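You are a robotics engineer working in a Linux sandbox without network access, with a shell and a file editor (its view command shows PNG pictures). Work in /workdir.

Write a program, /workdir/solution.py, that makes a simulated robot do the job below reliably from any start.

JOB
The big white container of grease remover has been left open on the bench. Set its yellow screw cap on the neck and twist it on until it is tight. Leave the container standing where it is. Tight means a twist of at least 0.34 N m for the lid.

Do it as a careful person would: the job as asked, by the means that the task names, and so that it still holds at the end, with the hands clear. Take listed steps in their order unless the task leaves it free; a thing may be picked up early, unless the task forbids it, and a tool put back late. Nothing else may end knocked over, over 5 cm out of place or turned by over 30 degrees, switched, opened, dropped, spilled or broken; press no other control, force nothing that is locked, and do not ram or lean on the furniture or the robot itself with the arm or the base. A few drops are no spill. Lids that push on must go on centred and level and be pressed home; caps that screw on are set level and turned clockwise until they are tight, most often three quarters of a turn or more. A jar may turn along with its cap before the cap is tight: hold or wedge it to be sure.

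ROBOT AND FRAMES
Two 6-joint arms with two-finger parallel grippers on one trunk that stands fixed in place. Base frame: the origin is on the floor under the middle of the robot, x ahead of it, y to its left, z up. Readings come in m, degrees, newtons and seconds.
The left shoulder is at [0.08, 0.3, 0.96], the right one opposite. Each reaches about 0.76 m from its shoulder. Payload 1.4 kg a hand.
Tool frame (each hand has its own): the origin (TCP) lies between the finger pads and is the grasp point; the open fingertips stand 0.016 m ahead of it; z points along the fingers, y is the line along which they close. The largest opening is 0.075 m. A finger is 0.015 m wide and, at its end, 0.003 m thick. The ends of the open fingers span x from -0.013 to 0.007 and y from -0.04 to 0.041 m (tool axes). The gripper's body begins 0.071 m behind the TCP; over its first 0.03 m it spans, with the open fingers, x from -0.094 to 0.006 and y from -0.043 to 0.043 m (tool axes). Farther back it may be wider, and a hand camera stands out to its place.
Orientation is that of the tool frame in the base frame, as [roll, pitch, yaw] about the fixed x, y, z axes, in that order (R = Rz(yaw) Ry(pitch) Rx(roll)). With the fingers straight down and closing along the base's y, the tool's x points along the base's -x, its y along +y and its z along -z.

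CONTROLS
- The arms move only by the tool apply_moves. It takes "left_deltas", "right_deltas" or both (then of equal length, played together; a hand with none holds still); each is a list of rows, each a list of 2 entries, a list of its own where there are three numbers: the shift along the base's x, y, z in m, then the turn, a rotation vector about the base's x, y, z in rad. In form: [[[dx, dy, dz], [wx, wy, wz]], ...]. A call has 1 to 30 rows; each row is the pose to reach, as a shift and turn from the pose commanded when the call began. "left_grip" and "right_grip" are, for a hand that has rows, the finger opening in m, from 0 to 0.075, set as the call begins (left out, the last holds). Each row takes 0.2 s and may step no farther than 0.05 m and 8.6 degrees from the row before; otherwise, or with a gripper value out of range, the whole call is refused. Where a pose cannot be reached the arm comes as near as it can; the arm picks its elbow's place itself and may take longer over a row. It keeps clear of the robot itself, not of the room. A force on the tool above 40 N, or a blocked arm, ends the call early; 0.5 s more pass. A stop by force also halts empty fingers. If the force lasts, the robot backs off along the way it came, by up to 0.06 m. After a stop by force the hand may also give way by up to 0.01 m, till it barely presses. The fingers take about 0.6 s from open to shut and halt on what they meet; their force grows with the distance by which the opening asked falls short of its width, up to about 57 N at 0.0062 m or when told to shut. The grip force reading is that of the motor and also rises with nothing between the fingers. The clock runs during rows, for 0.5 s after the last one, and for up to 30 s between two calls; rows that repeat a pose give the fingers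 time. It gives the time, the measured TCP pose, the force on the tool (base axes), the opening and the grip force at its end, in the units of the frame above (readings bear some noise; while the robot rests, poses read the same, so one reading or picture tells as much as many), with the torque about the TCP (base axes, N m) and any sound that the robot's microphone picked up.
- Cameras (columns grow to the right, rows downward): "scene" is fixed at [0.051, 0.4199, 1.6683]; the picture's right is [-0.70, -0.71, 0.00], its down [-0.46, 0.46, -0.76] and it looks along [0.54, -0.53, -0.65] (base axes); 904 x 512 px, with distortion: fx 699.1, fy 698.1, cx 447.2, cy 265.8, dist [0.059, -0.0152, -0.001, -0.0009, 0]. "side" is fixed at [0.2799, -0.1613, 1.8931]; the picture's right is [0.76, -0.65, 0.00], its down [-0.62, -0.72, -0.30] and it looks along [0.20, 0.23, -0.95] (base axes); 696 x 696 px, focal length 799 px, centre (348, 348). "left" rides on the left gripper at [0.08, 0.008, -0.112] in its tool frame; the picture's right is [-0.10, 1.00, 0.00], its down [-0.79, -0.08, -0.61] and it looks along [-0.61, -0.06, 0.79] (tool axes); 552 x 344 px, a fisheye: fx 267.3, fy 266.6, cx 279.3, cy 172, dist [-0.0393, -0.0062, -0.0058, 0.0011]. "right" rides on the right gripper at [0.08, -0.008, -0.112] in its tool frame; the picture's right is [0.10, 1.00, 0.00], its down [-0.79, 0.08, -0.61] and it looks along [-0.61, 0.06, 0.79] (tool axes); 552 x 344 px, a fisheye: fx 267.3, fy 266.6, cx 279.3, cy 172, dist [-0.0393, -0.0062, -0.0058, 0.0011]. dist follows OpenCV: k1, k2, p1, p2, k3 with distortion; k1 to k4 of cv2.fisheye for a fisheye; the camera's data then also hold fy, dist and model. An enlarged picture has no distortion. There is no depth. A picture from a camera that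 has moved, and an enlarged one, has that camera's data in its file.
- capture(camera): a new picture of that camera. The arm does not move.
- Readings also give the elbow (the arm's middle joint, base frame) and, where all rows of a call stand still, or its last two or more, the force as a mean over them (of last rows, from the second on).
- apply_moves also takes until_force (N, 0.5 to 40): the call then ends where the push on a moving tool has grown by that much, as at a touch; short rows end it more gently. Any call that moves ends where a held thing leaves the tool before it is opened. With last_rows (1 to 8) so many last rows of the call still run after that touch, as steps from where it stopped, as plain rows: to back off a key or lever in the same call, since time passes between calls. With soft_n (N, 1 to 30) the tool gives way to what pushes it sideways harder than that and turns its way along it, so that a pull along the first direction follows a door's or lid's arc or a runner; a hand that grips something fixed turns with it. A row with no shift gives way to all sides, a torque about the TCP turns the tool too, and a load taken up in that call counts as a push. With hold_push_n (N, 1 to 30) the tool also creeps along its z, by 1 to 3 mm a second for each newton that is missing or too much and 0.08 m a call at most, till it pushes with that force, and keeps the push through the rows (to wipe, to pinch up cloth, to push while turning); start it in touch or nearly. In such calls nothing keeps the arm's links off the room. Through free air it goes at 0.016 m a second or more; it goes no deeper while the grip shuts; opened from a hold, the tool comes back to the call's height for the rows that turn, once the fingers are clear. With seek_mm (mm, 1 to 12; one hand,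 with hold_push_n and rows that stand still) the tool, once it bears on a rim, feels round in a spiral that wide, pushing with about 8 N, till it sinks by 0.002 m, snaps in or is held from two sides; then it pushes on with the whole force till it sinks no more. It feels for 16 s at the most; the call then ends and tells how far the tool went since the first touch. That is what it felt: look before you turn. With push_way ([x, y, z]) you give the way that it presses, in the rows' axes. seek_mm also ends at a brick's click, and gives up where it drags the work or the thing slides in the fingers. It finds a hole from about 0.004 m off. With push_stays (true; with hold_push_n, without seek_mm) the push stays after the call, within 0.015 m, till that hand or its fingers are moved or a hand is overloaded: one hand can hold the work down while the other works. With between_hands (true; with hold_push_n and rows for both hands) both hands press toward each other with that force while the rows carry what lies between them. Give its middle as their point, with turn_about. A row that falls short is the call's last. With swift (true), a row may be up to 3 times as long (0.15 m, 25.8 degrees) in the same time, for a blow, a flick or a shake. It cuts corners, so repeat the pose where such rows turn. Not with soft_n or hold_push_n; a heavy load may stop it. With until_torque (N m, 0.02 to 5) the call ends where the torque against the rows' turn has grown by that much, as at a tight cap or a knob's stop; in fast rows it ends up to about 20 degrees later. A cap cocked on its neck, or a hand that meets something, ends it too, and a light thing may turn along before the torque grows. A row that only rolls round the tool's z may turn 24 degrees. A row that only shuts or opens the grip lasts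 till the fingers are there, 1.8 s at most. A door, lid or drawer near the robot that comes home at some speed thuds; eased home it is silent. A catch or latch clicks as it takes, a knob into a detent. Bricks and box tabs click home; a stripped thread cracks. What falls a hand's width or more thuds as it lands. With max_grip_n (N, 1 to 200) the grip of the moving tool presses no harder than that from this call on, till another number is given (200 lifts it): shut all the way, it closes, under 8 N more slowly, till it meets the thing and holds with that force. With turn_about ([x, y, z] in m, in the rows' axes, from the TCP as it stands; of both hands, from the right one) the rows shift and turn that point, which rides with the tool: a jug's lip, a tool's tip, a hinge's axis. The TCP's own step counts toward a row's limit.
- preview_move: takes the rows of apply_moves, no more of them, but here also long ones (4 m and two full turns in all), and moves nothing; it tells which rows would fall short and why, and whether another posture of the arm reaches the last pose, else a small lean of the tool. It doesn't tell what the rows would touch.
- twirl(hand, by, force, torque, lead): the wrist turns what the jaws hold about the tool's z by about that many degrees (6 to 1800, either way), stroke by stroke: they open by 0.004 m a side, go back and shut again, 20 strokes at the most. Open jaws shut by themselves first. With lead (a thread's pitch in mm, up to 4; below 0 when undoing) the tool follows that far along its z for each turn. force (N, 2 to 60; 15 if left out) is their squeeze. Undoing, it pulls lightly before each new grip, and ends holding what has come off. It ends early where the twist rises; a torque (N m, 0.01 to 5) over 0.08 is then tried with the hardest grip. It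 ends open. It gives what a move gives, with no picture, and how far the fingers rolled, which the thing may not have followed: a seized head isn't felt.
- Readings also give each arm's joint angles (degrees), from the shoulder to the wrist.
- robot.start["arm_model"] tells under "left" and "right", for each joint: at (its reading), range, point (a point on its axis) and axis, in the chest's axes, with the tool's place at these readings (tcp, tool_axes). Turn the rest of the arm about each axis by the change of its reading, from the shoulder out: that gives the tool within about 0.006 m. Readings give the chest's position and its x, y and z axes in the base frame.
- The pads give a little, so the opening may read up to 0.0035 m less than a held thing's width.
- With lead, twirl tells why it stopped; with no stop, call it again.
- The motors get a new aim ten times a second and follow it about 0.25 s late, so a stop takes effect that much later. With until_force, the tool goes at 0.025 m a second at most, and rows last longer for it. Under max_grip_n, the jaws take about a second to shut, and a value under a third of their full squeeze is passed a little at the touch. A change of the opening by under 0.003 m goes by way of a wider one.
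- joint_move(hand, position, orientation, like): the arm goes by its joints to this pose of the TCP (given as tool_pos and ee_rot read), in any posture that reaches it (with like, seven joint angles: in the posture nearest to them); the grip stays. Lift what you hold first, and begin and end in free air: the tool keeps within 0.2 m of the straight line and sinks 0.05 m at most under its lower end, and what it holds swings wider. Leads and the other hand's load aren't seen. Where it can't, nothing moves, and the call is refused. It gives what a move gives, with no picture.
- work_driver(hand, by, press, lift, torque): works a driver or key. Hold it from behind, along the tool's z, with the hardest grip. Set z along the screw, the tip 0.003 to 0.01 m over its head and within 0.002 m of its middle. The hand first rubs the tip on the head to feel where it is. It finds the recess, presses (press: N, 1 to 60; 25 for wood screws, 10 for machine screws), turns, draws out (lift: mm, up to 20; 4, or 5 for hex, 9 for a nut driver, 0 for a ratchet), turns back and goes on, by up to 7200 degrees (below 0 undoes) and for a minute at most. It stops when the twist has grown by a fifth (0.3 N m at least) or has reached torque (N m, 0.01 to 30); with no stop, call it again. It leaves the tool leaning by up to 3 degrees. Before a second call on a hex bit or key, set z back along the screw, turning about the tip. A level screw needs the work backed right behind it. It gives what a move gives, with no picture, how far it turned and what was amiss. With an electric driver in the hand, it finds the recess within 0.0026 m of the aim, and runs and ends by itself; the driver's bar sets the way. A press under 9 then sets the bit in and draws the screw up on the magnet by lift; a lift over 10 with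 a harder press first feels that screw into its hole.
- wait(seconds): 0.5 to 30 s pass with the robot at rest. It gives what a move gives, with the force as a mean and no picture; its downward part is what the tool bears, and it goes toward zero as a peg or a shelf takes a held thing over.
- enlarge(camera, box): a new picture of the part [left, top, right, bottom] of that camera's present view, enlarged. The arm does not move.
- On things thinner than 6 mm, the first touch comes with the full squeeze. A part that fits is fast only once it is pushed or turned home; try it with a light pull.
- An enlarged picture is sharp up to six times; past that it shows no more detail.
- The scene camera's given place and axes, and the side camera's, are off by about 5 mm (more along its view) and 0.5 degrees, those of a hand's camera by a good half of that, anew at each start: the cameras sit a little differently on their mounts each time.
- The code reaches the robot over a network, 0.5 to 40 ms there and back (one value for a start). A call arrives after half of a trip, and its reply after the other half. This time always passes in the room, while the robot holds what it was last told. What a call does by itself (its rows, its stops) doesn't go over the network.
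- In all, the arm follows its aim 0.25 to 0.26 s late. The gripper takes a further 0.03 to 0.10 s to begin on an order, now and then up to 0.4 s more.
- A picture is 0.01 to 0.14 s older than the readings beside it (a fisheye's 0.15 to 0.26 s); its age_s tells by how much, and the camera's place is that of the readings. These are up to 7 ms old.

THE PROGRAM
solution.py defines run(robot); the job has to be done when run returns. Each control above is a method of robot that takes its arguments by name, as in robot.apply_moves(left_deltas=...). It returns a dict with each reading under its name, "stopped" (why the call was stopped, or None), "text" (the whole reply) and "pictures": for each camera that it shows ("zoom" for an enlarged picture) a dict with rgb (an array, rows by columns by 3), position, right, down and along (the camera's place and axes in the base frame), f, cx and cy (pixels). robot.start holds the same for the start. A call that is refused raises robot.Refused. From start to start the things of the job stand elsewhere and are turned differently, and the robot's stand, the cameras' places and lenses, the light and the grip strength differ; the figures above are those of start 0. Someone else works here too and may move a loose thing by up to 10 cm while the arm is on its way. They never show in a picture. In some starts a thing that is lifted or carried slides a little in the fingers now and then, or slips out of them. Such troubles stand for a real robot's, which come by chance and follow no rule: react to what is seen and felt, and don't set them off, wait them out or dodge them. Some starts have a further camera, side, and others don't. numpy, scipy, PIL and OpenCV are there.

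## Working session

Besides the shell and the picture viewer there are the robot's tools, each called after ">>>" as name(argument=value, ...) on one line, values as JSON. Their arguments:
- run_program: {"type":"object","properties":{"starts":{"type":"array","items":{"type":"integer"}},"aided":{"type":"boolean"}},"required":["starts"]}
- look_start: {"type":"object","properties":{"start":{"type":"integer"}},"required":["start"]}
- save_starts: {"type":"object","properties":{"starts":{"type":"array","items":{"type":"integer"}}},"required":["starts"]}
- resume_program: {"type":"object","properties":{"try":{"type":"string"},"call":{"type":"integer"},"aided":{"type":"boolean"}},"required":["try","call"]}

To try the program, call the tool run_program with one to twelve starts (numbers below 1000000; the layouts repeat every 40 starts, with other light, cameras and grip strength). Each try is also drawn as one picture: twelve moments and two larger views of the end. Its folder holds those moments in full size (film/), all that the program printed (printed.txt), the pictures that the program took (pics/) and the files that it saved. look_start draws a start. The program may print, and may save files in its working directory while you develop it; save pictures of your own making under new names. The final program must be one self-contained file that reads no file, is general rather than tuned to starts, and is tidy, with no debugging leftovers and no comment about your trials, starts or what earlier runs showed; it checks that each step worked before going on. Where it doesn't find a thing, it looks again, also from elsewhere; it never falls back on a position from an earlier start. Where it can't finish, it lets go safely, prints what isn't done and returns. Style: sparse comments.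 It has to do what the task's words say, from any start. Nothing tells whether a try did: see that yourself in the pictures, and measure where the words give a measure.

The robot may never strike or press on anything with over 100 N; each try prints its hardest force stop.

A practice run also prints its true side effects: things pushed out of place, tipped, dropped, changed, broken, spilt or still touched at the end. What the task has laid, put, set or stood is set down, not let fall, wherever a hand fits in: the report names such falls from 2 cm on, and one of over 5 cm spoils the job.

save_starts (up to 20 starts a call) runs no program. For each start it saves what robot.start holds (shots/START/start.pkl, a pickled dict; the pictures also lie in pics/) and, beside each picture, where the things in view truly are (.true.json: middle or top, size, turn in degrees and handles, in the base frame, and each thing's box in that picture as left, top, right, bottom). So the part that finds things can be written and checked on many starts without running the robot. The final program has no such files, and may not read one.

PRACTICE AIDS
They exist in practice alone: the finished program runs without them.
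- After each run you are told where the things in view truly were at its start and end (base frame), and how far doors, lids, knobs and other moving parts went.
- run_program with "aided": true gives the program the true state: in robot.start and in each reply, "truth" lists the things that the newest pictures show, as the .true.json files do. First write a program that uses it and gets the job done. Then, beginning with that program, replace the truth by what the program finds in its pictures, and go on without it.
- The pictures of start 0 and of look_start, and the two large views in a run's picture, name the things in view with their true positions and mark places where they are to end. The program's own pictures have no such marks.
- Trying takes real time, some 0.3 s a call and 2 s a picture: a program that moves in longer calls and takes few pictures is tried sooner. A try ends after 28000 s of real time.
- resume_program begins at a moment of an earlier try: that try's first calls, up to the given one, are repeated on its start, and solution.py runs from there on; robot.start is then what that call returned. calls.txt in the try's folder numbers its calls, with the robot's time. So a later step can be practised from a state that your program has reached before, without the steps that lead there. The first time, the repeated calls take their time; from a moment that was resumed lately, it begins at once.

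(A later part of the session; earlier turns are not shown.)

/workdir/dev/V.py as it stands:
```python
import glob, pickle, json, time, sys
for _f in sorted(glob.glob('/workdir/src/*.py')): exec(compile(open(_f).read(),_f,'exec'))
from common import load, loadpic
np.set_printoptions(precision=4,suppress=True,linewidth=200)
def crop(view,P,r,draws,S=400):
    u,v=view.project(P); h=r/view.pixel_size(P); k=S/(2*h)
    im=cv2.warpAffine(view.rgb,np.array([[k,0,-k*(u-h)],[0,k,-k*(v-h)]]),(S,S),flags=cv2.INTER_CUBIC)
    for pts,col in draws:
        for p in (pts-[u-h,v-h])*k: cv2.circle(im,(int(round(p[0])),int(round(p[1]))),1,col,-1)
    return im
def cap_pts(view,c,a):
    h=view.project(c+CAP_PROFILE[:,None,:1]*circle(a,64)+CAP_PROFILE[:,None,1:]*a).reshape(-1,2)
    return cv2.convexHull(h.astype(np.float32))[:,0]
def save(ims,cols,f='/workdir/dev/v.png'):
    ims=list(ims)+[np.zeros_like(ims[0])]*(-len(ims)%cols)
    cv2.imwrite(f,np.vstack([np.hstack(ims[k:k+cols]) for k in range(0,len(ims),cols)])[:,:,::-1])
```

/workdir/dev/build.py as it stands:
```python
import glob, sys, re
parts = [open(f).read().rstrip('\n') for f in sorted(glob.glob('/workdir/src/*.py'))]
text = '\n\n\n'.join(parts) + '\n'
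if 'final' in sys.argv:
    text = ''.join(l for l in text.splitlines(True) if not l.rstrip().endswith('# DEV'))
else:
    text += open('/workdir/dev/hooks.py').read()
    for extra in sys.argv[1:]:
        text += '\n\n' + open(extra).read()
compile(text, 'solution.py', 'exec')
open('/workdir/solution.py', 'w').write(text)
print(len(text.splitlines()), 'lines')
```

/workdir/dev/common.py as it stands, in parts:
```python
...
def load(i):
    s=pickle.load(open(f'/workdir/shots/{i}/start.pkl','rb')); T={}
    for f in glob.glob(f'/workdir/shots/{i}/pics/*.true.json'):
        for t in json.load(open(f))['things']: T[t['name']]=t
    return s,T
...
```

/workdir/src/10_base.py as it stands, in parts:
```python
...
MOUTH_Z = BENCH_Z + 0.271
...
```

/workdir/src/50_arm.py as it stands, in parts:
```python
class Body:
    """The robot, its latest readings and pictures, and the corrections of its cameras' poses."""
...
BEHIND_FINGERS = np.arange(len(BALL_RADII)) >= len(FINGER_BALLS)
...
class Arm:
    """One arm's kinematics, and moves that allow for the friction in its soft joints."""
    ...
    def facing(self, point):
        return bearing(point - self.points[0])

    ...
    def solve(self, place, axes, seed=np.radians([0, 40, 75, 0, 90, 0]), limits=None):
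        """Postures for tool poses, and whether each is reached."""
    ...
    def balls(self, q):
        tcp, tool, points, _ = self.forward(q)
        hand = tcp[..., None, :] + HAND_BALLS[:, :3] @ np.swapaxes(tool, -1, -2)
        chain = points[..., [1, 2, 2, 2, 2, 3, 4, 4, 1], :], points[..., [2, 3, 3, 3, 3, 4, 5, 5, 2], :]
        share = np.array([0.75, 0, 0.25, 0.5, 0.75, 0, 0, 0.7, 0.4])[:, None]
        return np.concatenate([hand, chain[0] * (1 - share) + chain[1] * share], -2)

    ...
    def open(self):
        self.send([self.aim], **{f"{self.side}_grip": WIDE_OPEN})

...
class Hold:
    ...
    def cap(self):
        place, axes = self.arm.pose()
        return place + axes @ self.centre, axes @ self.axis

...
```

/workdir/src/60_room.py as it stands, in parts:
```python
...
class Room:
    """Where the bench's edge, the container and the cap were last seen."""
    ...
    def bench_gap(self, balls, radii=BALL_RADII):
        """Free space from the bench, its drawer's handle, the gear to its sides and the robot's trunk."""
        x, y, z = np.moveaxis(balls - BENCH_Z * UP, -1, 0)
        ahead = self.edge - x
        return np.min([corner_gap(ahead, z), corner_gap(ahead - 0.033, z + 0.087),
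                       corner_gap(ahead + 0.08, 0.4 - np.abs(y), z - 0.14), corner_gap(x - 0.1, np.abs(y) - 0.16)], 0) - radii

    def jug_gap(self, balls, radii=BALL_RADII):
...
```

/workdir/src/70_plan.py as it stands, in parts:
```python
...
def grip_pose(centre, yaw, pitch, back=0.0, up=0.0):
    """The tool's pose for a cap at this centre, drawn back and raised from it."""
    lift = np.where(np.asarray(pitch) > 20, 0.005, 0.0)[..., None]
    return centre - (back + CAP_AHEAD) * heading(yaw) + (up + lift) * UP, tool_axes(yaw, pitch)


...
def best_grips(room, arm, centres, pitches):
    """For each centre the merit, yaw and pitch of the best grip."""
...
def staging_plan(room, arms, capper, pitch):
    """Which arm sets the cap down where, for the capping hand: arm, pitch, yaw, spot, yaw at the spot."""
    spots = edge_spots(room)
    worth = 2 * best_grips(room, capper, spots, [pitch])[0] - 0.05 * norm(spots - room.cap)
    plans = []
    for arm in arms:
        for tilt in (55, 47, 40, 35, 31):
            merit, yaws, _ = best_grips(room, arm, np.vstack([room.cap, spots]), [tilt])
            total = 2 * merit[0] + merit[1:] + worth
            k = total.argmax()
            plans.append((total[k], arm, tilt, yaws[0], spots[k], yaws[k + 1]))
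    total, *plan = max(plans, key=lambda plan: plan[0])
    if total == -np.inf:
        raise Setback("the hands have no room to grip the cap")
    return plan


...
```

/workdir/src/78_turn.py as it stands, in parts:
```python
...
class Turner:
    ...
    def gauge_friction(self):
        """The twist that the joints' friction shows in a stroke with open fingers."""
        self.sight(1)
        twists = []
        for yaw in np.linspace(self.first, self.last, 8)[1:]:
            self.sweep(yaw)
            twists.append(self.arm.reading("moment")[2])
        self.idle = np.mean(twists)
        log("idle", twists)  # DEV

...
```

```bash
cd /workdir/dev; cat > t14.py <<'EOF'
from V import *
log=lambda *a:None
class R: pass
Body.dev=lambda *a:None
for i in (23,20,8,29,5):
    s,T=load(i); r=R(); r.start=s; b=Body(r); A={k:Arm(b,k) for k in ('left','right')}; t=time.time()
    room=Room(); d=T.get('tool drawer'); room.edge=d['handles'][0][0]+.023 if d else .58; j=T['grease remover container']
    room.mouth=np.r_[j['centre'][:2],MOUTH_Z]; room.yaw=j['yaw']; room.cap=np.array(T['lid']['centre'])
    print(i,room.edge,room.mouth,room.yaw,room.cap)
    for k,a in A.items():
      for tilt in (47,40,35,31,28,25):
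        f=a.facing(room.cap)
        q,ok=a.solve(*grip_pose(room.cap,f,tilt,back=-.006),limits=a.range)
        B=a.balls(q)
        print('  ',k,tilt,np.degrees(q).round(),ok,'bench',(room.bench_gap(B)[BEHIND_FINGERS].min()*1e3).round(),'cam',(room.bench_gap(B)[6]*1e3).round(),'jug',(room.jug_gap(B)*1e3).round(),best_grips(room,a,room.cap[None],[tilt])[0])
EOF
python t14.py | grep -v "left.*False"
```

```text
23 0.53 [0.722 0.083 1.071] -3.0 [ 0.728 -0.09   0.811]
   right 47 [17. 89.  2. 45. 90. -0.] False bench 21.0 cam 21.0 jug 66.0 [-inf]
   right 40 [17. 91.  3. 36. 90. -0.] False bench 7.0 cam 7.0 jug 62.0 [-inf]
   right 35 [17. 79. 29. 17. 90. -0.] True bench -4.0 cam -4.0 jug 60.0 [-inf]
   right 31 [17. 74. 43.  4. 90. -0.] True bench -14.0 cam -14.0 jug 66.0 [-inf]
   right 28 [17. 72. 50. -3. 90. -0.] True bench -22.0 cam -22.0 jug 66.0 [-inf]
   right 25 [ 17.  70.  55. -10.  90.  -0.] True bench -29.0 cam -29.0 jug 66.0 [-inf]
20 0.53 [0.718 0.082 1.071] 74.0 [ 0.727 -0.14   0.811]
   right 47 [14. 89.  2. 46. 90.  0.] False bench 23.0 cam 23.0 jug 79.0 [-inf]
   right 40 [14. 80. 25. 26. 90.  0.] True bench 9.0 cam 9.0 jug 78.0 [-inf]
   right 35 [14. 71. 45.  9. 90.  0.] True bench -4.0 cam -4.0 jug 78.0 [0.0739]
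   right 31 [14. 68. 54. -1. 90.  0.] True bench -14.0 cam -14.0 jug 78.0 [-inf]
   right 28 [14. 67. 59. -8. 90.  0.] True bench -22.0 cam -22.0 jug 77.0 [-inf]
   right 25 [ 14.  66.  63. -14.  90.   0.] True bench -29.0 cam -29.0 jug 77.0 [-inf]
8 0.48000000000000004 [0.601 0.138 1.071] -62.0 [ 0.7   -0.09   0.811]
   right 47 [18. 89.  2. 46. 90.  0.] False bench 24.0 cam 24.0 jug 93.0 [-inf]
   right 40 [18. 72. 41. 17. 90.  0.] True bench 9.0 cam 9.0 jug 93.0 [0.0968]
   right 35 [18. 67. 54.  4. 90.  0.] True bench -4.0 cam -4.0 jug 93.0 [0.0741]
   right 31 [18. 65. 61. -5. 90.  0.] True bench -14.0 cam -14.0 jug 93.0 [-inf]
   right 28 [ 18.  64.  66. -11.  90.   0.] True bench -22.0 cam -22.0 jug 93.0 [-inf]
   right 25 [ 18.  63.  69. -18.  90.   0.] True bench -29.0 cam -29.0 jug 93.0 [-inf]
29 0.5800000000000001 [0.663 0.078 1.071] -168.0 [ 0.726 -0.14   0.811]
   right 47 [14. 89.  2. 46. 90.  0.] False bench 25.0 cam 25.0 jug 83.0 [-inf]
   right 40 [14. 79. 27. 25. 90.  0.] True bench 9.0 cam 9.0 jug 79.0 [-inf]
   right 35 [14. 71. 46.  8. 90.  0.] True bench -4.0 cam -4.0 jug 80.0 [0.0741]
   right 31 [14. 68. 55. -2. 90.  0.] True bench -14.0 cam -14.0 jug 81.0 [-inf]
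   right 28 [14. 67. 60. -8. 90.  0.] True bench -22.0 cam -22.0 jug 82.0 [-inf]
   right 25 [ 14.  66.  64. -15.  90.   0.] True bench -27.0 cam -27.0 jug 83.0 [-inf]
5 0.53 [0.754 0.102 1.071] 78.0 [0.63  0.033 0.811]
   left 47 [25. 63. 55. 20. 90.  0.] True bench 34.0 cam 34.0 jug 21.0 [0.1034]
   left 40 [25. 58. 69.  4. 90.  0.] True bench 22.0 cam 22.0 jug 21.0 [0.1052]
   left 35 [25. 56. 76. -7. 90.  0.] True bench 15.0 cam 15.0 jug 20.0 [0.1052]
   left 31 [ 25.  55.  82. -15.  90.   0.] True bench 12.0 cam 12.0 jug 20.0 [0.1052]
   left 28 [ 25.  54.  85. -21.  90.   0.] True bench 11.0 cam 11.0 jug 20.0 [0.1051]
   left 25 [ 25.  54.  88. -27.  90.   0.] True bench 10.0 cam 10.0 jug 20.0 [0.105]
   right 47 [30. 78. 24. 35. 90. -0.] True bench 31.0 cam 31.0 jug 28.0 [-inf]
   right 40 [30. 66. 52. 12. 90. -0.] True bench 18.0 cam 18.0 jug 29.0 [0.1068]
   right 35 [30. 63. 62.  0. 90. -0.] True bench 10.0 cam 10.0 jug 28.0 [0.1068]
   right 31 [30. 61. 68. -8. 90. -0.] True bench 6.0 cam 6.0 jug 28.0 [0.1068]
   right 28 [ 30.  61.  72. -15.  90.  -0.] True bench 5.0 cam 5.0 jug 28.0 [0.1068]
   right 25 [ 30.  60.  76. -21.  90.   0.] True bench 4.0 cam 4.0 jug 28.0 [0.1068]
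```

>>> run_program(starts=[14,9], aided=true)

```text
start 14: the program ran to its end; ended at 246 s after 211 calls; force stops 0; side effects: none; picture: runs/028_start14/film.png
truly, at the start (base frame, m): grease remover container middle [0.611, 0.083, 0.941], turned -128.0 degrees; lid middle [0.54, -0.09, 0.811], turned -90.0 degrees; tool drawer middle [0.653, -0.13, 0.687], slid to 0.0 (shut 0.0, open 0.36)
truly, at the end (base frame, m): grease remover container middle [0.611, 0.084, 0.941], turned -131.0 degrees; lid middle [0.611, 0.084, 1.076], turned -3.0 degrees; tool drawer middle [0.653, -0.13, 0.687], slid to 0.0 (shut 0.0, open 0.36)
truly, parts that move: tool drawer slides from 0 (shut) to 360 (open) mm: 0 at the start, 0 to 0 on the way, 0 at the end; height gauge lever turns from 0 (shut) to 60 (open) degrees: -0 at the start, -0 to -0 on the way, -0 at the end; gauge platen slides from 0 (shut) to 55 (open) mm: -0 at the start, -0 to -0 on the way, -0 at the end; air valve turns from 0 (shut) to 90 (open) degrees: 0 at the start, 0 to 0 on the way, 0 at the end
 0 5] y2.0 t0 jug[0.611 0.083] y-128.0 t0  
  > own left True 0.63 [0.6104 0.0893 1.0727] d [ 1.1  1.7 -1.9] tilt [-1.4 -1. ] 
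t212 l n14 [0.5912 0.0726 1.0981] [10.   5.3 -0.8] F[-2  3 -1] Mz-0.07 w74.8 lid rel[0 0 5] y2.0 t0 jug[0.611 0.083] y-128.0 t0  
  > own left True 0.58 [0.6104 0.08   1.0721] d [ 1.9  0.  -1.5] tilt [0.7 1. ] 
t215 l n4 [0.5906 0.0724 1.0976] [ 9.7  5.1 -1.1] F[ 5 -3  0] Mz0.02 w74.8 lid rel[0 0 5] y2.0 t0 jug[0.611 0.083] y-128.0 t0  
t218 l n1 [0.5903 0.0756 1.0976] [10.4  5.1 -0.9] F[ 4 -1  1] Mz-0.23 w46.6 lid rel[0 0 5] y2.0 t0 jug[0.611 0.083] y-128.0 t0  
t219 l n4 [0.5913 0.0754 1.0945] [ 7.7  5.6 -0.5] F[ 1 -2  6] Mz0.52 w46.6 lid rel[0 0 5] y0.0 t0 jug[0.611 0.083] y-129.0 t0  
  > twist 0.49 0.5 19
t220 l n4 [0.5919 0.0764 1.0949] [ 4.6  5.4 -0.3] F[ 2 -2  4] Mz0.55 w46.6 lid rel[0 0 5] y-3.0 t0 jug[0.611 0.084] y-131.0 t0  
  > twist 0.52 0.51 22
t222 l n8 [0.5921 0.0775 1.0974] [ 5.   5.1 -0.7] F[-3  1 -1] Mz-0.17 w46.6 lid rel[0 0 5] y-3.0 t0 jug[0.611 0.084] y-131.0 t0  
t223 l n1 [0.5922 0.0767 1.0976] [ 4.7  5.1 -0.5] F[-2  1  0] Mz0.00 w74.8 lid rel[0 0 5] y-3.0 t0 jug[0.611 0.084] y-131.0 t0  
  > stroke 264.57593668059667 0.505 22.0 True
t224 l n2 [0.5925 0.0771 1.0979] [ 4.7  5.1 -0.6] F[-3  2 -2] Mz0.00 w74.8 lid rel[0 0 5] y-3.0 t0 jug[0.611 0.084] y-131.0 t0  
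t225 l n1 [0.5925 0.0771 1.098 ] [ 4.8  5.1 -0.6] F[-3  2 -1] Mz-0.02 w74.8 lid rel[0 0 5] y-3.0 t0 jug[0.611 0.084] y-131.0 t0  
t227 l n9 [0.514  0.0769 1.1312] [ 5.   4.9 -0.9] F[ 3 -2  1] Mz-0.01 w74.8 lid rel[0 0 5] y-3.0 t0 jug[0.611 0.084] y-131.0 t0  
t234 l n29 [0.399  0.296  0.8949] [-3.8 86.8  3.9] F[-5  0  0] Mz-0.05 w74.8 lid rel[0 0 5] y-3.0 t0 jug[0.611 0.084] y-131.0 t0  
  > held True [1.   0.75 0.36] [0.3 1.1 4.3] tilt [-0.2 -0.8] 0.8 err 0.3 surprise [ 0.3  1.1 -2.7] 0.8 lid rel[0 0 5] y-3.0 t0 jug[0.611 0.084] y-131.0 t0
t241 r n30 [ 0.5512 -0.2391  0.9702] [42.8 46.  -6.1] F[2 0 3] Mz0.08 w0.0 lid rel[0 0 5] y-3.0 t0 jug[0.611 0.084] y-131.0 t0  
t245 r n14 [ 0.393  -0.2969  0.8831] [ 0.4 91.   0.5] F[5 1 2] Mz0.04 w0.0 lid rel[0 0 5] y-3.0 t0 jug[0.611 0.084] y-131.0 t0  
t246 r n1 [ 0.3926 -0.2968  0.8828] [ 0.4 91.1  0.5] F[-1  0  1] Mz0.07 w75.1 lid rel[0 0 5] y-3.0 t0 jug[0.611 0.084] y-131.0 t0  
  > jug side 0.72 [0.6107 0.0871 1.071 ] 228 True
  > jug scene 0.65 [0.61   0.0857 1.071 ] 228 True
  > survey 0.48200000000000015 [0.6107 0.0871 1.071 ] 228 True None ['side', 'scene']
Done: the cap is on the container and tight.

start 9: the program ran to its end; ended at 274 s after 247 calls; force stops 0; side effects: none; picture: runs/028_start9/film.png
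truly, at the start (base frame, m): grease remover container middle [0.63, -0.05, 0.941], turned -132.0 degrees; lid middle [0.63, -0.243, 0.811], turned -90.0 degrees; tool drawer middle [0.703, -0.13, 0.687], slid to 0.0 (shut 0.0, open 0.36)
truly, at the end (base frame, m): grease remover container middle [0.629, -0.051, 0.941], turned -140.0 degrees; lid middle [0.629, -0.051, 1.076], turned 14.0 degrees; tool drawer middle [0.703, -0.13, 0.687], slid to 0.0 (shut 0.0, open 0.36)
truly, parts that move: tool drawer slides from 0 (shut) to 360 (open) mm: 0 at the start, 0 to 0 on the way, 0 at the end; air valve turns from 0 (shut) to 90 (open) degrees: 0 at the start, 0 to 0 on the way, 0 at the end; height gauge lever turns from 0 (shut) to 60 (open) degrees: -0 at the start, -0 to -0 on the way, -0 at the end; gauge platen slides from 0 (shut) to 55 (open) mm: -0 at the start, -0 to -0 on the way, -0 at the end; belt speed dial turns from 0 (shut) to 120 (open) degrees: 60 at the start, 60 to 60 on the way, 60 at the end; reset button slides from 0 (shut) to 4 (open) mm: -0 at the start, -0 to -0 on the way, -0 at the end
0.0494  1.0747] d [ 3.7 -0.6  0. ] tilt [ 0.7 -1.2] 
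t244 r n13 [ 0.6323 -0.0549  1.0733] [54.   8.5  1.8] F[0 1 0] Mz0.01 w75.1 lid rel[0 0 5] y22.0 t0 jug[0.63 -0.05] y-133.0 t0  
  > own right True 0.49 [ 0.6335 -0.0493  1.075 ] d [ 3.7  1.1 -0.3] tilt [ 1.3 -0.1] 
t247 r n4 [ 0.632  -0.0548  1.0735] [54.   8.5  1.8] F[3 0 0] Mz-0.04 w75.1 lid rel[0 0 5] y22.0 t0 jug[0.63 -0.05] y-133.0 t0  
t249 r n1 [ 0.6317 -0.0541  1.0724] [53.8  8.7  1.9] F[-2  0  0] Mz0.06 w46.7 lid rel[0 0 5] y22.0 t0 jug[0.63 -0.05] y-133.0 t0  
t250 r n4 [ 0.6324 -0.0562  1.0699] [50.7  8.8  1.9] F[10  2  8] Mz0.61 w46.7 lid rel[-1 0 5] y20.0 t0 jug[0.63 -0.051] y-135.0 t0  
  > twist 0.57 0.56 19
t252 r n4 [ 0.6324 -0.0562  1.0696] [47.7  9.1  2. ] F[4 0 4] Mz0.40 w46.7 lid rel[0 0 5] y17.0 t0 jug[0.629 -0.051] y-138.0 t0  
  > twist 0.36 0.42 22
t253 r n4 [ 0.6316 -0.0546  1.0697] [45.1  9.4  1.9] F[6 0 6] Mz0.62 w46.7 lid rel[0 0 5] y15.0 t0 jug[0.629 -0.051] y-140.0 t0  
  > twist 0.58 0.54 25
t255 r n8 [ 0.6315 -0.0545  1.0723] [45.2  8.9  1.6] F[3 0 0] Mz0.23 w46.7 lid rel[0 0 5] y14.0 t0 jug[0.629 -0.051] y-140.0 t0  
t256 r n1 [ 0.6311 -0.0542  1.0714] [45.3  8.9  1.7] F[-2  0  0] Mz0.00 w74.8 lid rel[0 0 5] y14.0 t0 jug[0.629 -0.051] y-140.0 t0  
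  > stroke 271.9400265175637 0.4742857142857143 25.0 True
t257 r n2 [ 0.6307 -0.0539  1.0713] [45.5  9.   1.7] F[3 1 0] Mz-0.01 w74.8 lid rel[0 0 5] y14.0 t0 jug[0.629 -0.051] y-140.0 t0  
t258 r n1 [ 0.6307 -0.0539  1.0711] [45.4  9.   1.7] F[ 0  0 -1] Mz0.00 w74.8 lid rel[0 0 5] y14.0 t0 jug[0.629 -0.051] y-140.0 t0  
t260 r n9 [ 0.5748 -0.1101  1.1089] [45.1  8.9  1.5] F[3 1 0] Mz-0.06 w74.8 lid rel[0 0 5] y14.0 t0 jug[0.629 -0.051] y-140.0 t0  
t265 r n22 [ 0.3981 -0.3005  0.8892] [-1.  90.4  0.7] F[-3  0  0] Mz-0.04 w74.8 lid rel[0 0 5] y14.0 t0 jug[0.629 -0.051] y-140.0 t0  
  > held True [0.96 0.59 0.39] [-0.6 -0.7  4.2] tilt [-0.8  0.2] 0.8 err 0.2 surprise [-0.6 -0.7 -2.8] 0.8 lid rel[0 0 5] y14.0 t0 jug[0.629 -0.051] y-140.0 t0
t272 l n25 [0.3931 0.2975 0.8818] [-0.7 90.9 -0.4] F[ 4 -2  2] Mz-0.03 w0.0 lid rel[0 0 5] y14.0 t0 jug[0.629 -0.051] y-140.0 t0  
t274 l n1 [0.393  0.2971 0.8818] [-0.8 91.  -0.5] F[0 0 1] Mz0.05 w74.8 lid rel[0 0 5] y14.0 t0 jug[0.629 -0.051] y-140.0 t0  
  > jug side 0.71 [ 0.6329 -0.05    1.071 ] 216 True
  > jug scene 0.76 [ 0.6337 -0.0517  1.071 ] 222 True
  > survey 0.5340000000000003 [ 0.6329 -0.05    1.071 ] 216 True None ['side', 'scene']
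Done: the cap is on the container and tight.
```

```bash
cd /workdir; cat > dev/show.sh <<'EOF'
#!/bin/bash
# compact digest of a run
f=/workdir/runs/$1/printed.txt
python - "$f" <<'PY'
import sys,re
out=[];tw=[]
last=''
for l in open(sys.argv[1]):
    l=l.rstrip()
    if re.match(r't\d+ ',l):
        last=l
        if not re.search(r' t\d+\s*$',l) and 'jug' in l or ('jug' not in l and not re.search(r'w[\d.]+\s*$',l)): out.append(l[:220])
        continue
    if l.startswith('  > twist'):
        m=re.search(r'\] y(-?\d+)\.0 t\d+ jug.*y(-?\d+)\.0',last)
        tw.append(l.split()[2]+(f'@{(int(m[1])-int(m[2]))%360}' if m else '')); continue
    if tw: out.append('  tw '+' '.join(tw)); tw=[]
    if l.startswith('  > own') and 'True' in l and '-o' not in sys.argv: continue
    if l.startswith('  > neck') or l.startswith('  > jug') : continue
    out.append(re.sub(r'(\d\.\d{4})\d+',r'\1',l)[:200])
print('\n'.join(out))
PY
EOF
chmod +x dev/show.sh; dev/show.sh 028_start14; dev/show.sh 028_start9
```

```text
  > survey 0.4820 [0.6113 0.0857 1.071 ] 234 False [ 0.5421 -0.0857  0.811 ] ['side', 'scene']
  > plan left 8 -14.6475
  > calibrate left [ 11.1  18.7 -29.3] [-2.7  2.7 -1.3  2.3 -1.9  0.9] [-0.9  0.3  0.1 -1.2  0.3]
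  > calibrate left [ 0.9 -2.7  2.8] [-2.9  2.6 -2.3  3.6 -2.9  0.5] [-0.2  0.1 -0.  -0.5  0.2]
  > checkpoint standoff call 39
  > held True [0.61 0.68 0.7 ] [-80.8  21.4  44.2] tilt [0.1 0. ] 0.1 err 0.2 surprise [-0.7 -5.1 -6.4] 1.1 lid rel[-81 22 44] y-96.0 t1 jug[0.611 0.083] y-128.0 t0
  > held True [0.52 0.63 0.75] [ 0.3 -2.8 43.5] tilt [ 0.4 -0. ] 0.4 err 0.2 surprise [-0.3 -3.1  4.4] 0.5 lid rel[0 -3 44] y-96.0 t1 jug[0.611 0.083] y-128.0 t0
  > held True [0.49 0.65 0.76] [-0.3  0.9 27.7] tilt [ 0.4 -0.5] 0.6 err 0.2 surprise [-0.5  0.7 -0.9] 0.3 lid rel[0 1 28] y-98.0 t0 jug[0.611 0.083] y-128.0 t0
  > held True [0.5  0.66 0.74] [-0.1  1.1 10.7] tilt [ 0.6 -0.5] 0.8 err 0.3 surprise [ 0.3 -0.1  0.9] 0.2 lid rel[0 1 11] y-98.0 t0 jug[0.611 0.083] y-128.0 t0
  > held True [0.53 0.66 0.73] [-0.1  0.3  7.4] tilt [ 0.6 -0.8] 1.0 err 0.2 surprise [0.6 0.6 1.5] 0.5 lid rel[0 0 7] y-99.0 t0 jug[0.611 0.083] y-128.0 t0
  > checkpoint seated call 65
  > calibrate left [-0.5 -7.6 -3.2] [-2.4  3.2 -1.6  1.5 -3.5  0.9] [ 0.   0.1  0.1  0.4 -0.2]
  > turning 8 8.7721 -51.2278
  > idle [np.float64(0.05), np.float64(0.03), np.float64(0.02), np.float64(0.02), np.float64(0.02), np.float64(0.03), np.float64(0.04)]
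  tw 0.11@23 0.04@16 0.09@9 -0.0@2 0.08@355 0.11@348 -0.01@341 0.08@334 0.03@329
  > stroke 61.1217 0.095 0.0 False
  tw 0.03@322 0.07@315 0.01@308 -0.02@301 0.1@294 0.04@287 0.06@280 -0.0@272 0.03@267
  > stroke 121.6568 0.095 0.0 False
  tw 0.06@260 0.03@254 0.07@247 0.08@240 0.06@233 0.06@225 0.06@219 0.07@211 0.03@206
  > stroke 182.3216 0.095 0.0 False
  tw 0.08@200 0.03@193 0.09@185 0.11@178 0.06@171 0.06@164 0.1@157 -0.0@150 0.1@145
  > stroke 242.9390 0.1 0.0 False
  tw 0.29@139 0.44@136 0.49@132 0.56@130
  > stroke 258.7333 0.5249 16.0 True
  tw 0.49@129 0.52@128
  > stroke 264.5759 0.505 22.0 True
  > held True [1.   0.75 0.36] [0.3 1.1 4.3] tilt [-0.2 -0.8] 0.8 err 0.3 surprise [ 0.3  1.1 -2.7] 0.8 lid rel[0 0 5] y-3.0 t0 jug[0.611 0.084] y-131.0 t0
  > survey 0.4820 [0.6107 0.0871 1.071 ] 228 True None ['side', 'scene']
Done: the cap is on the container and tight.
  > survey 0.5340 [ 0.6344 -0.0496  1.071 ] 228 False [ 0.6363 -0.2422  0.811 ] ['side', 'scene']
  > plan right 8 None
  > stage right 55 5.7183 [ 0.59  -0.24   0.811] 6.4493
  > calibrate right [ 6.3 -3.8  4.8] [ 0.2 -0.2 -0.2 -0.7  0.9 -1.4] [ 0.  -0.   0.   0.1 -0.2]
  > calibrate right [-0.2  0.4 -1.2] [ 0.4 -0.2  0.1 -1.1  1.1 -1.6] [ 0.1 -0.   0.   0.3 -0. ]
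  > survey 0.5340 [ 0.6344 -0.0496  1.071 ] 228 False [ 0.5906 -0.2403  0.811 ] ['side', 'scene']
  > plan right 8 6.4066
  > calibrate right [0.4 0.3 1.8] [ 0.4 -0.4  0.1 -0.9  1.1 -2.1] [ 0.  -0.  -0.  -0.1 -0.1]
  > calibrate right [-0.1 -0.9 -1.2] [ 0.4 -0.3  0.  -0.8  1.2 -2.3] [-0. -0.  0. -0. -0.]
  > checkpoint standoff call 72
  > held True [0.53 0.69 0.44] [-76.9 -30.8  53.2] tilt [0.9 1.5] 1.8 err 0.2 surprise [-2.5  1.4 -1. ] 1.5 lid rel[-77 -31 53] y-74.0 t0 jug[0.63 -0.05] y-132.0 t0
  > held True [0.57 0.69 0.71] [-1.   2.5 36.6] tilt [-0.4 -0.4] 0.6 err 0.1 surprise [-0.7  1.9 -0.7] 1.0 lid rel[-1 2 36] y-74.0 t1 jug[0.63 -0.05] y-132.0 t0
  > held True [0.54 0.69 0.71] [-0.4  1.  27.8] tilt [-0.1  0.1] 0.2 err 0.1 surprise [-0.2  0.1  0.3] 0.4 lid rel[0 1 28] y-74.0 t0 jug[0.63 -0.05] y-132.0 t0
  > held True [0.54 0.67 0.7 ] [-0.   0.3  7.4] tilt [0.  0.2] 0.2 err 0.1 surprise [ 0.3 -0.3 -0.1] 0.3 lid rel[0 0 7] y-74.0 t0 jug[0.63 -0.05] y-132.0 t0
  > held True [0.57 0.68 0.66] [-0.   0.2  7.5] tilt [-0.4  0.1] 0.4 err 0.2 surprise [ 0.4 -0.6  0.8] 0.6 lid rel[0 0 7] y-74.0 t0 jug[0.63 -0.05] y-132.0 t0
  > checkpoint seated call 98
  > calibrate right [-3.4  1.2 -3.2] [ 0.5 -0.6  1.3 -1.8  0.9 -1.2] [0.3 0.1 0.1 0.4 0.3]
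  > turning 8 53.5515 -6.4484
  > idle [np.float64(0.07), np.float64(0.03), np.float64(0.04), np.float64(0.07), np.float64(0.03), np.float64(0.02), np.float64(-0.01)]
  tw 0.08@50 0.09@43 0.03@36 -0.01@29 0.07@22 0.01@14 0.01@7 0.03@0 0.01@357
  > stroke 59.4247 0.0892 0.0 False
  tw 0.02@349 -0.02@342 0.12@335 0.04@328 0.09@321 -0.02@314 0.03@307 0.05@300 0.04@296
  > stroke 119.4796 0.0892 0.0 False
  tw 0.08@291 0.03@284 0.07@277 0.07@270 0.08@263 0.07@256 0.08@248 0.02@242 0.08@237
  > stroke 180.1622 0.0892 0.0 False
  tw 0.02@230 -0.02@223 0.09@216 -0.01@209 0.08@202 0.12@195 0.09@188 0.01@180 0.0@176
  > stroke 240.6002 0.1092 0.0 False
  tw 0.15@170 0.33@164 0.36@160 0.55@158 0.56@155
  > stroke 263.3414 0.5592 16.0 True
  tw 0.57@155 0.36@155 0.58@155
  > stroke 271.9400 0.4742 25.0 True
  > held True [0.96 0.59 0.39] [-0.6 -0.7  4.2] tilt [-0.8  0.2] 0.8 err 0.2 surprise [-0.6 -0.7 -2.8] 0.8 lid rel[0 0 5] y14.0 t0 jug[0.629 -0.051] y-140.0 t0
  > survey 0.5340 [ 0.6329 -0.05    1.071 ] 216 True None ['side', 'scene']
Done: the cap is on the container and tight.
```

View /workdir/runs/028_start9/film.png

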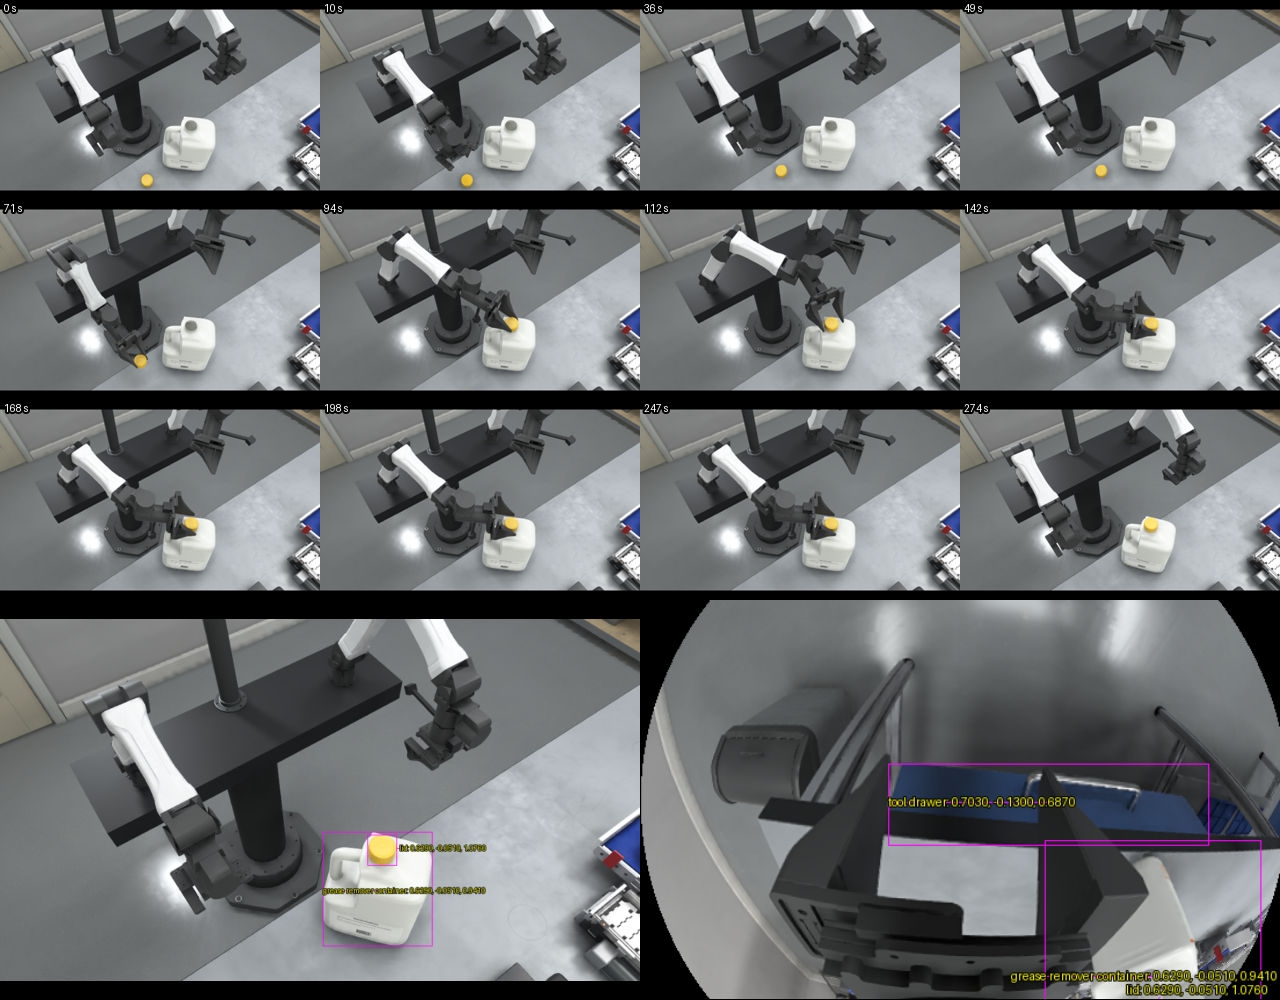

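```bash
cd /workdir; sed -i 's/for tilt in (55, 47, 40, 35, 31):/for tilt in (55, 47, 43, 40, 37, 35, 33):/' src/70_plan.py; sed -i 's/log("idle", twists)/log("idle", np.array(twists))/' src/78_turn.py; python dev/build.py; cd dev; python t9.py 23 20 29 8
```

```text
1620 lines
23 l:70/2 r:-22/2 l turn p5 60 direct False r p33 0 -0.09->-0.06 r8 l route 17 watch 862 D0.42 el33 az100 gap0.104 26 2.6
20 l:74/2 r:-22/2 l turn p8 60 direct False r p37 0 -0.14->-0.06 r8 l route 15 watch 947 D0.33 el30 az98 gap0.076 22 3.0
29 l:88/8 r:61/2 l turn p8 60 direct False r p37 0 -0.14->-0.15 r6 l route 19 watch 759 D0.41 el34 az103 gap0.087 23 2.3
 8 l:87/8 r:74/2 l turn p8 60 direct False r p40 0 -0.09->-0.09 r8 l route 19 watch 721 D0.40 el33 az120 gap0.092 22 2.0
```

>>> run_program(starts=[0,1,2,3,4,5,8,18,20,23,24,29], aided=true)

```text
start 0: the program ran to its end; ended at 346 s after 242 calls; force stops 0; side effects: none; picture: runs/029_start0/film.png
truly, at the start (base frame, m): grease remover container middle [0.601, 0.112, 0.941], turned 92.0 degrees; lid middle [0.58, -0.046, 0.811], turned -90.0 degrees; tool drawer middle [0.653, -0.18, 0.687], slid to 0.0 (shut 0.0, open 0.36); inspection pad middle [0.812, -0.2, 0.804], turned -87.0 degrees
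truly, at the end (base frame, m): grease remover container middle [0.601, 0.112, 0.941], turned 92.0 degrees; lid middle [0.534, -0.059, 0.811], turned -130.0 degrees; tool drawer middle [0.653, -0.18, 0.687], slid to 0.0 (shut 0.0, open 0.36); inspection pad middle [0.812, -0.2, 0.804], turned -87.0 degrees
truly, parts that move: tool drawer slides from 0 (shut) to 360 (open) mm: 0 at the start, 0 to 0 on the way, 0 at the end; height gauge lever turns from 0 (shut) to 60 (open) degrees: -0 at the start, -0 to -0 on the way, -0 at the end; gauge platen slides from 0 (shut) to 55 (open) mm: -0 at the start, -0 to -0 on the way, -0 at the end; height gauge zero button slides from 0 (shut) to 4 (open) mm: -0 at the start, -0 to -0 on the way, -0 at the end
1.071 ] 96 False
  > neck side [0.5956 0.1155 1.071 ] [ 0.0003 -0.      1.    ] 0.98
  > jug scene 0.47 [0.5975 0.115  1.071 ] 90 False
  > neck scene [0.5957 0.1155 1.0709] [-0.0001  0.0002  1.    ] 0.91
  > survey 0.47200000000000014 [0.5956 0.1155 1.071 ] 96 False [ 0.5269 -0.0534  0.811 ] ['side', 'scene']
  > plan left 8 -21.13495406375123
t310 r n1 [ 0.3939 -0.3018  0.8805] [ 0.1 90.8 -0.3] F[0 0 2] Mz0.02 w0.0 lid [0.534 -0.059 0.811] y-130.0 t0 jug[0.601 0.112] y92.0 t0  
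t316 r n26 [ 0.5336 -0.1358  1.3541] [110.6  61.4 -85. ] F[4 0 4] Mz-0.05 w0.0 lid [0.534 -0.059 0.811] y-130.0 t0 jug[0.601 0.112] y92.0 t0  
  > jug side 0.56 [0.595  0.1175 1.071 ] 96 False
  > neck side [0.5956 0.1155 1.0711] [ 0.0003 -0.      1.    ] 0.98
  > neck right [0.6122 0.1145 1.0732] [-0.0302  0.0148  0.9994] 0.93
  > neck right [0.5956 0.1153 1.0712] [0.0004 0.0004 1.    ] 0.94
t324 l n24 [ 0.4305 -0.0134  0.8913] [-21.2  26.6   0.5] F[-2  2  4] Mz-0.10 w75.1 lid [0.534 -0.059 0.811] y-130.0 t0 jug[0.601 0.112] y92.0 t0  
  > jug side 0.56 [0.595  0.1175 1.071 ] 96 False
  > neck side [0.5956 0.1155 1.071 ] [ 0.0003 -0.      1.    ] 0.98
  > own left True 0.99 [ 0.5369 -0.0628  0.8064] d [116.7  -7.4 -85.5] tilt [ 1.  -0.3] 
  > calibrate left [-10.    9.4   4.6] [ 1.  -2.4  2.9 -0.4  2.1  1.3] [ 0.8 -0.5 -0.1  0.8 -0.5]
t329 l n9 [ 0.5166 -0.0498  0.8456] [-22.6  26.3   0.3] F[-5  3  3] Mz0.04 w75.1 lid [0.534 -0.059 0.811] y-130.0 t0 jug[0.601 0.112] y92.0 t0  
  > own left True 0.47 [ 0.4941 -0.0448  0.8225] d [-11.8  -2.5 -30.1] tilt [1.  2.1] 
Setback: the cap is not where it was seen.
t336 r n26 [ 0.3929 -0.3003  0.8831] [ 0.4 90.6 -0.2] F[2 0 2] Mz0.05 w0.0 lid [0.534 -0.059 0.811] y-130.0 t0 jug[0.601 0.112] y92.0 t0  
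t337 r n1 [ 0.3915 -0.3011  0.8828] [ 0.2 91.  -0.5] F[1 0 1] Mz0.04 w74.5 lid [0.534 -0.059 0.811] y-130.0 t0 jug[0.601 0.112] y92.0 t0  
t338 l n2 [ 0.518  -0.0512  0.848 ] [-22.5  26.    0.1] F[ 2 -1  0] Mz0.02 w75.1 lid [0.534 -0.059 0.811] y-130.0 t0 jug[0.601 0.112] y92.0 t0  
t339 l n1 [ 0.5178 -0.0513  0.8477] [-22.6  26.    0.1] F[-1  0  1] Mz0.01 w75.1 lid [0.534 -0.059 0.811] y-130.0 t0 jug[0.601 0.112] y92.0 t0  
t341 l n9 [ 0.4515 -0.029   0.9108] [-22.8  25.5   0. ] F[ 4 -3 -2] Mz-0.04 w75.1 lid [0.534 -0.059 0.811] y-130.0 t0 jug[0.601 0.112] y92.0 t0  
t346 l n24 [0.408  0.2996 0.8819] [-0.6 89.5 -2.4] F[-5 -1 -1] Mz-0.01 w75.1 lid [0.534 -0.059 0.811] y-130.0 t0 jug[0.601 0.112] y92.0 t0  
Not done: the cap is not screwed on.

start 1: the program ran to its end; ended at 545 s after 418 calls; force stops 0; side effects: none; picture: runs/029_start1/film.png
truly, at the start (base frame, m): grease remover container middle [0.672, 0.284, 0.941], turned 116.0 degrees; lid middle [0.63, 0.13, 0.811], turned -90.0 degrees; tool drawer middle [0.703, -0.08, 0.687], slid to 0.0 (shut 0.0, open 0.36)
truly, at the end (base frame, m): grease remover container middle [0.669, 0.284, 0.941], turned 95.0 degrees; lid middle [0.669, 0.284, 1.076], turned -51.0 degrees; tool drawer middle [0.703, -0.08, 0.687], slid to 0.0 (shut 0.0, open 0.36)
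truly, parts that move: tool drawer slides from 0 (shut) to 360 (open) mm: 0 at the start, 0 to 0 on the way, 0 at the end; height gauge lever turns from 0 (shut) to 60 (open) degrees: -0 at the start, -0 to -0 on the way, -0 at the end; gauge platen slides from 0 (shut) to 55 (open) mm: -0 at the start, -0 to -0 on the way, -0 at the end; height gauge zero button slides from 0 (shut) to 4 (open) mm: -0 at the start, -0 to -0 on the way, -0 at the end; air valve turns from 0 (shut) to 90 (open) degrees: 0 at the start, 0 to 0 on the way, 0 at the end
  
t515 l n1 [0.6738 0.2845 1.0691] [ 9.4 10.6  3.2] F[-1  0  0] Mz0.04 w75.0 lid rel[0 0 5] y-43.0 t0 jug[0.67 0.286] y103.0 t0  
  > stroke 18.335623273684433 0.495 16.0 True
t517 l n11 [0.6787 0.2816 1.0721] [-32.5  10.    1.2] F[-6 -1 -1] Mz0.06 w75.0 lid rel[0 0 5] y-43.0 t0 jug[0.67 0.286] y103.0 t0  
  > own left True 0.6 [0.6738 0.2871 1.0787] d [ 0.2  1.3 -2.7] tilt [ 1.9 -2.4] 
t522 l n13 [0.6756 0.2792 1.0724] [26.9 10.1  3.6] F[-6  2 -2] Mz-0.08 w75.0 lid rel[0 0 5] y-43.0 t0 jug[0.67 0.286] y103.0 t0  
  > own left True 0.6 [0.6723 0.2907 1.0795] d [ 4.3  3.7 -2.5] tilt [-0.3  1.3] 
t524 l n4 [0.673  0.2827 1.0689] [27.1 10.4  3.8] F[ 6 -2  1] Mz0.05 w75.0 lid rel[0 0 5] y-43.0 t0 jug[0.67 0.286] y103.0 t0  
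t527 l n1 [0.6715 0.2845 1.0692] [27.9 10.4  4. ] F[ 3 -1 -1] Mz0.02 w46.5 lid rel[0 0 5] y-43.0 t0 jug[0.67 0.286] y103.0 t0  
t528 l n4 [0.6707 0.2809 1.0665] [24.2 10.6  4.1] F[0 0 5] Mz0.39 w46.5 lid rel[0 0 5] y-46.0 t0 jug[0.669 0.285] y101.0 t0  
  > twist 0.33 0.38 19
t530 l n4 [0.67   0.2829 1.0666] [22.3 10.6  4.1] F[ 8 -2  6] Mz0.60 w46.5 lid rel[0 0 5] y-48.0 t0 jug[0.668 0.284] y99.0 t0  
  > twist 0.54 0.49 22
t531 l n4 [0.6703 0.2823 1.0661] [18.7 10.9  3.9] F[ 5 -1  5] Mz0.58 w46.5 lid rel[0 0 5] y-52.0 t0 jug[0.669 0.285] y95.0 t0  
  > twist 0.52 0.51 25
t533 l n8 [0.6701 0.282  1.0685] [19.1 10.6  3.6] F[-1  1  0] Mz0.07 w46.5 lid rel[0 0 5] y-51.0 t0 jug[0.669 0.285] y95.0 t0  
t534 l n1 [0.67   0.2828 1.0682] [19.2 10.7  3.7] F[ 0  1 -2] Mz0.06 w74.5 lid rel[0 0 5] y-51.0 t0 jug[0.669 0.284] y95.0 t0  
  > stroke 27.513979506864626 0.53 25.0 True
t535 l n2 [0.67   0.2837 1.0681] [19.3 10.8  3.5] F[ 2 -1  0] Mz0.02 w74.5 lid rel[0 0 5] y-51.0 t0 jug[0.669 0.284] y95.0 t0  
t536 l n1 [0.6699 0.2837 1.0679] [19.3 10.8  3.5] F[0 0 0] Mz0.01 w74.5 lid rel[0 0 5] y-51.0 t0 jug[0.669 0.284] y95.0 t0  
t538 l n9 [0.5965 0.2558 1.112 ] [19.1 10.3  3.4] F[3 0 0] Mz-0.09 w74.5 lid rel[0 0 5] y-51.0 t0 jug[0.669 0.284] y95.0 t0  
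t544 l n26 [0.4021 0.2997 0.8921] [-2.9 91.6 -0. ] F[ 2 -1  1] Mz0.04 w74.5 lid rel[0 0 5] y-51.0 t0 jug[0.669 0.284] y95.0 t0  
  > held True [0.99 0.99] [-2.7  1.2  4.9] tilt [-0.1 -0.4] 0.4 err 0.2 surprise [-2.7  1.2 -2.1] 0.4 lid rel[0 0 5] y-51.0 t0 jug[0.669 0.284] y95.0 t0
  > jug side 0.75 [0.6701 0.286  1.071 ] 96 True
  > jug scene 0.69 [0.6719 0.2848 1.071 ] 96 True
  > survey 0.5320000000000003 [0.6701 0.286  1.071 ] 96 True None ['side', 'scene']
Done: the cap is on the container and tight.

start 2: the program ran to its end; ended at 380 s after 311 calls; force stops 0; side effects: none; picture: runs/029_start2/film.png
truly, at the start (base frame, m): grease remover container middle [0.695, 0.095, 0.941], turned -58.0 degrees; lid middle [0.619, -0.14, 0.811], turned -90.0 degrees; tool drawer middle [0.753, -0.18, 0.687], slid to 0.0 (shut 0.0, open 0.36)
truly, at the end (base frame, m): grease remover container middle [0.699, 0.1, 0.941], turned -73.0 degrees; lid middle [0.699, 0.1, 1.076], turned 7.0 degrees; tool drawer middle [0.753, -0.18, 0.687], slid to 0.0 (shut 0.0, open 0.36)
truly, parts that move: tool drawer slides from 0 (shut) to 360 (open) mm: 0 at the start, 0 to 0 on the way, 0 at the end; height gauge lever turns from 0 (shut) to 60 (open) degrees: -0 at the start, -0 to -0 on the way, -0 at the end; gauge platen slides from 0 (shut) to 55 (open) mm: -0 at the start, -0 to -0 on the way, -0 at the end
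> stroke 265.85190440585376 0.5164285714285715 22.0 True
t351 l n10 [0.6987 0.0946 1.0845] [-48.3   7.9   2.4] F[-9  0 -2] Mz0.04 w74.9 lid rel[0 0 5] y18.0 t0 jug[0.698 0.098] y-64.0 t0  
  > own left True 0.63 [0.7048 0.1017 1.0747] d [-1.4  7.4 -3.7] tilt [-1.2  0.1] 
t356 l n13 [0.6932 0.0952 1.0842] [11.3  7.8  2. ] F[-7  4 -2] Mz-0.06 w74.9 lid rel[0 0 5] y18.0 t0 jug[0.698 0.098] y-64.0 t0  
  > own left True 0.63 [0.7011 0.0989 1.0746] d [ 5.6  3.1 -2.8] tilt [1.2 1.2] 
t358 l n4 [0.6951 0.0984 1.0789] [11.7  8.1  2.4] F[0 0 0] Mz-0.02 w74.9 lid rel[0 0 5] y18.0 t0 jug[0.698 0.098] y-64.0 t0  
t361 l n1 [0.6949 0.0989 1.078 ] [11.9  8.3  2.5] F[-7  3  0] Mz-0.16 w46.4 lid rel[0 0 5] y18.0 t0 jug[0.698 0.098] y-64.0 t0  
t362 l n4 [0.6939 0.0957 1.0759] [8.9 8.4 2.6] F[0 0 5] Mz0.52 w46.4 lid rel[0 0 5] y15.0 t0 jug[0.697 0.098] y-65.0 t0  
  > twist 0.47 0.47 22
t363 l n4 [0.6953 0.0986 1.0753] [6.4 8.6 2.8] F[ 0 -1  5] Mz0.35 w46.7 lid rel[0 0 5] y13.0 t0 jug[0.698 0.099] y-68.0 t0  
  > twist 0.3 0.35 25
t364 l n4 [0.6951 0.0992 1.0758] [3.4 8.3 2.9] F[ 4 -3  6] Mz0.57 w46.7 lid rel[0 0 5] y10.0 t0 jug[0.698 0.099] y-69.0 t0  
  > twist 0.52 0.47 28
t366 l n4 [0.6959 0.0991 1.0758] [-0.1  8.3  3.1] F[ 3 -3  5] Mz0.42 w46.7 lid rel[0 0 5] y7.0 t0 jug[0.699 0.1] y-73.0 t0  
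  > twist 0.37 0.4 31
t368 l n8 [0.6959 0.1001 1.0785] [0.2 7.8 3.1] F[ 2 -1  0] Mz0.03 w46.7 lid rel[0 0 5] y6.0 t0 jug[0.699 0.1] y-73.0 t0  
t369 l n1 [0.6957 0.0993 1.0779] [0.1 7.9 3.1] F[ 2 -1  1] Mz0.05 w74.5 lid rel[0 0 5] y7.0 t0 jug[0.699 0.1] y-73.0 t0  
  > stroke 277.8967740936723 0.4464285714285714 31 True
t370 l n2 [0.6958 0.0996 1.078 ] [0.1 7.9 3.1] F[ 0  0 -1] Mz0.05 w74.5 lid rel[0 0 5] y7.0 t0 jug[0.699 0.1] y-73.0 t0  
t370 l n1 [0.6958 0.0996 1.078 ] [0.1 7.9 3.1] F[-1  0 -1] Mz0.01 w74.5 lid rel[0 0 5] y7.0 t0 jug[0.699 0.1] y-73.0 t0  
t373 l n9 [0.6164 0.0979 1.1141] [-0.1  7.7  3.2] F[ 5 -3  2] Mz-0.01 w74.5 lid rel[0 0 5] y7.0 t0 jug[0.699 0.1] y-73.0 t0  
t379 l n27 [0.3962 0.3034 0.8932] [-2.8 89.7  0.2] F[-3 -2  1] Mz-0.02 w74.5 lid rel[0 0 5] y7.0 t0 jug[0.699 0.1] y-73.0 t0  
  > held True [0.43 0.99] [5.2 6.4 5.8] tilt [-1.2  0. ] 1.2 err 0.3 surprise [ 5.2  6.4 -1.2] 1.2 lid rel[0 0 5] y7.0 t0 jug[0.699 0.1] y-73.0 t0
  > jug side 0.63 [0.704  0.1023 1.071 ] 288 True
  > jug scene 0.69 [0.704  0.1038 1.071 ] 288 True
  > survey 0.5860000000000003 [0.704  0.1023 1.071 ] 288 True None ['side', 'scene']
Done: the cap is on the container and tight.

start 3: the program ran to its end; ended at 279 s after 255 calls; force stops 0; side effects: none; picture: runs/029_start3/film.png
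truly, at the start (base frame, m): grease remover container middle [0.702, 0.258, 0.941], turned 83.0 degrees; lid middle [0.58, 0.051, 0.811], turned -90.0 degrees; tool drawer middle [0.653, -0.18, 0.687], slid to 0.0 (shut 0.0, open 0.36); inspection pad middle [0.812, -0.2, 0.804], turned -87.0 degrees
truly, at the end (base frame, m): grease remover container middle [0.701, 0.257, 0.941], turned 75.0 degrees; tool drawer middle [0.653, -0.18, 0.687], slid to 0.0 (shut 0.0, open 0.36); lid middle [0.701, 0.257, 1.076], turned 14.0 degrees; inspection pad middle [0.812, -0.2, 0.804], turned -87.0 degrees
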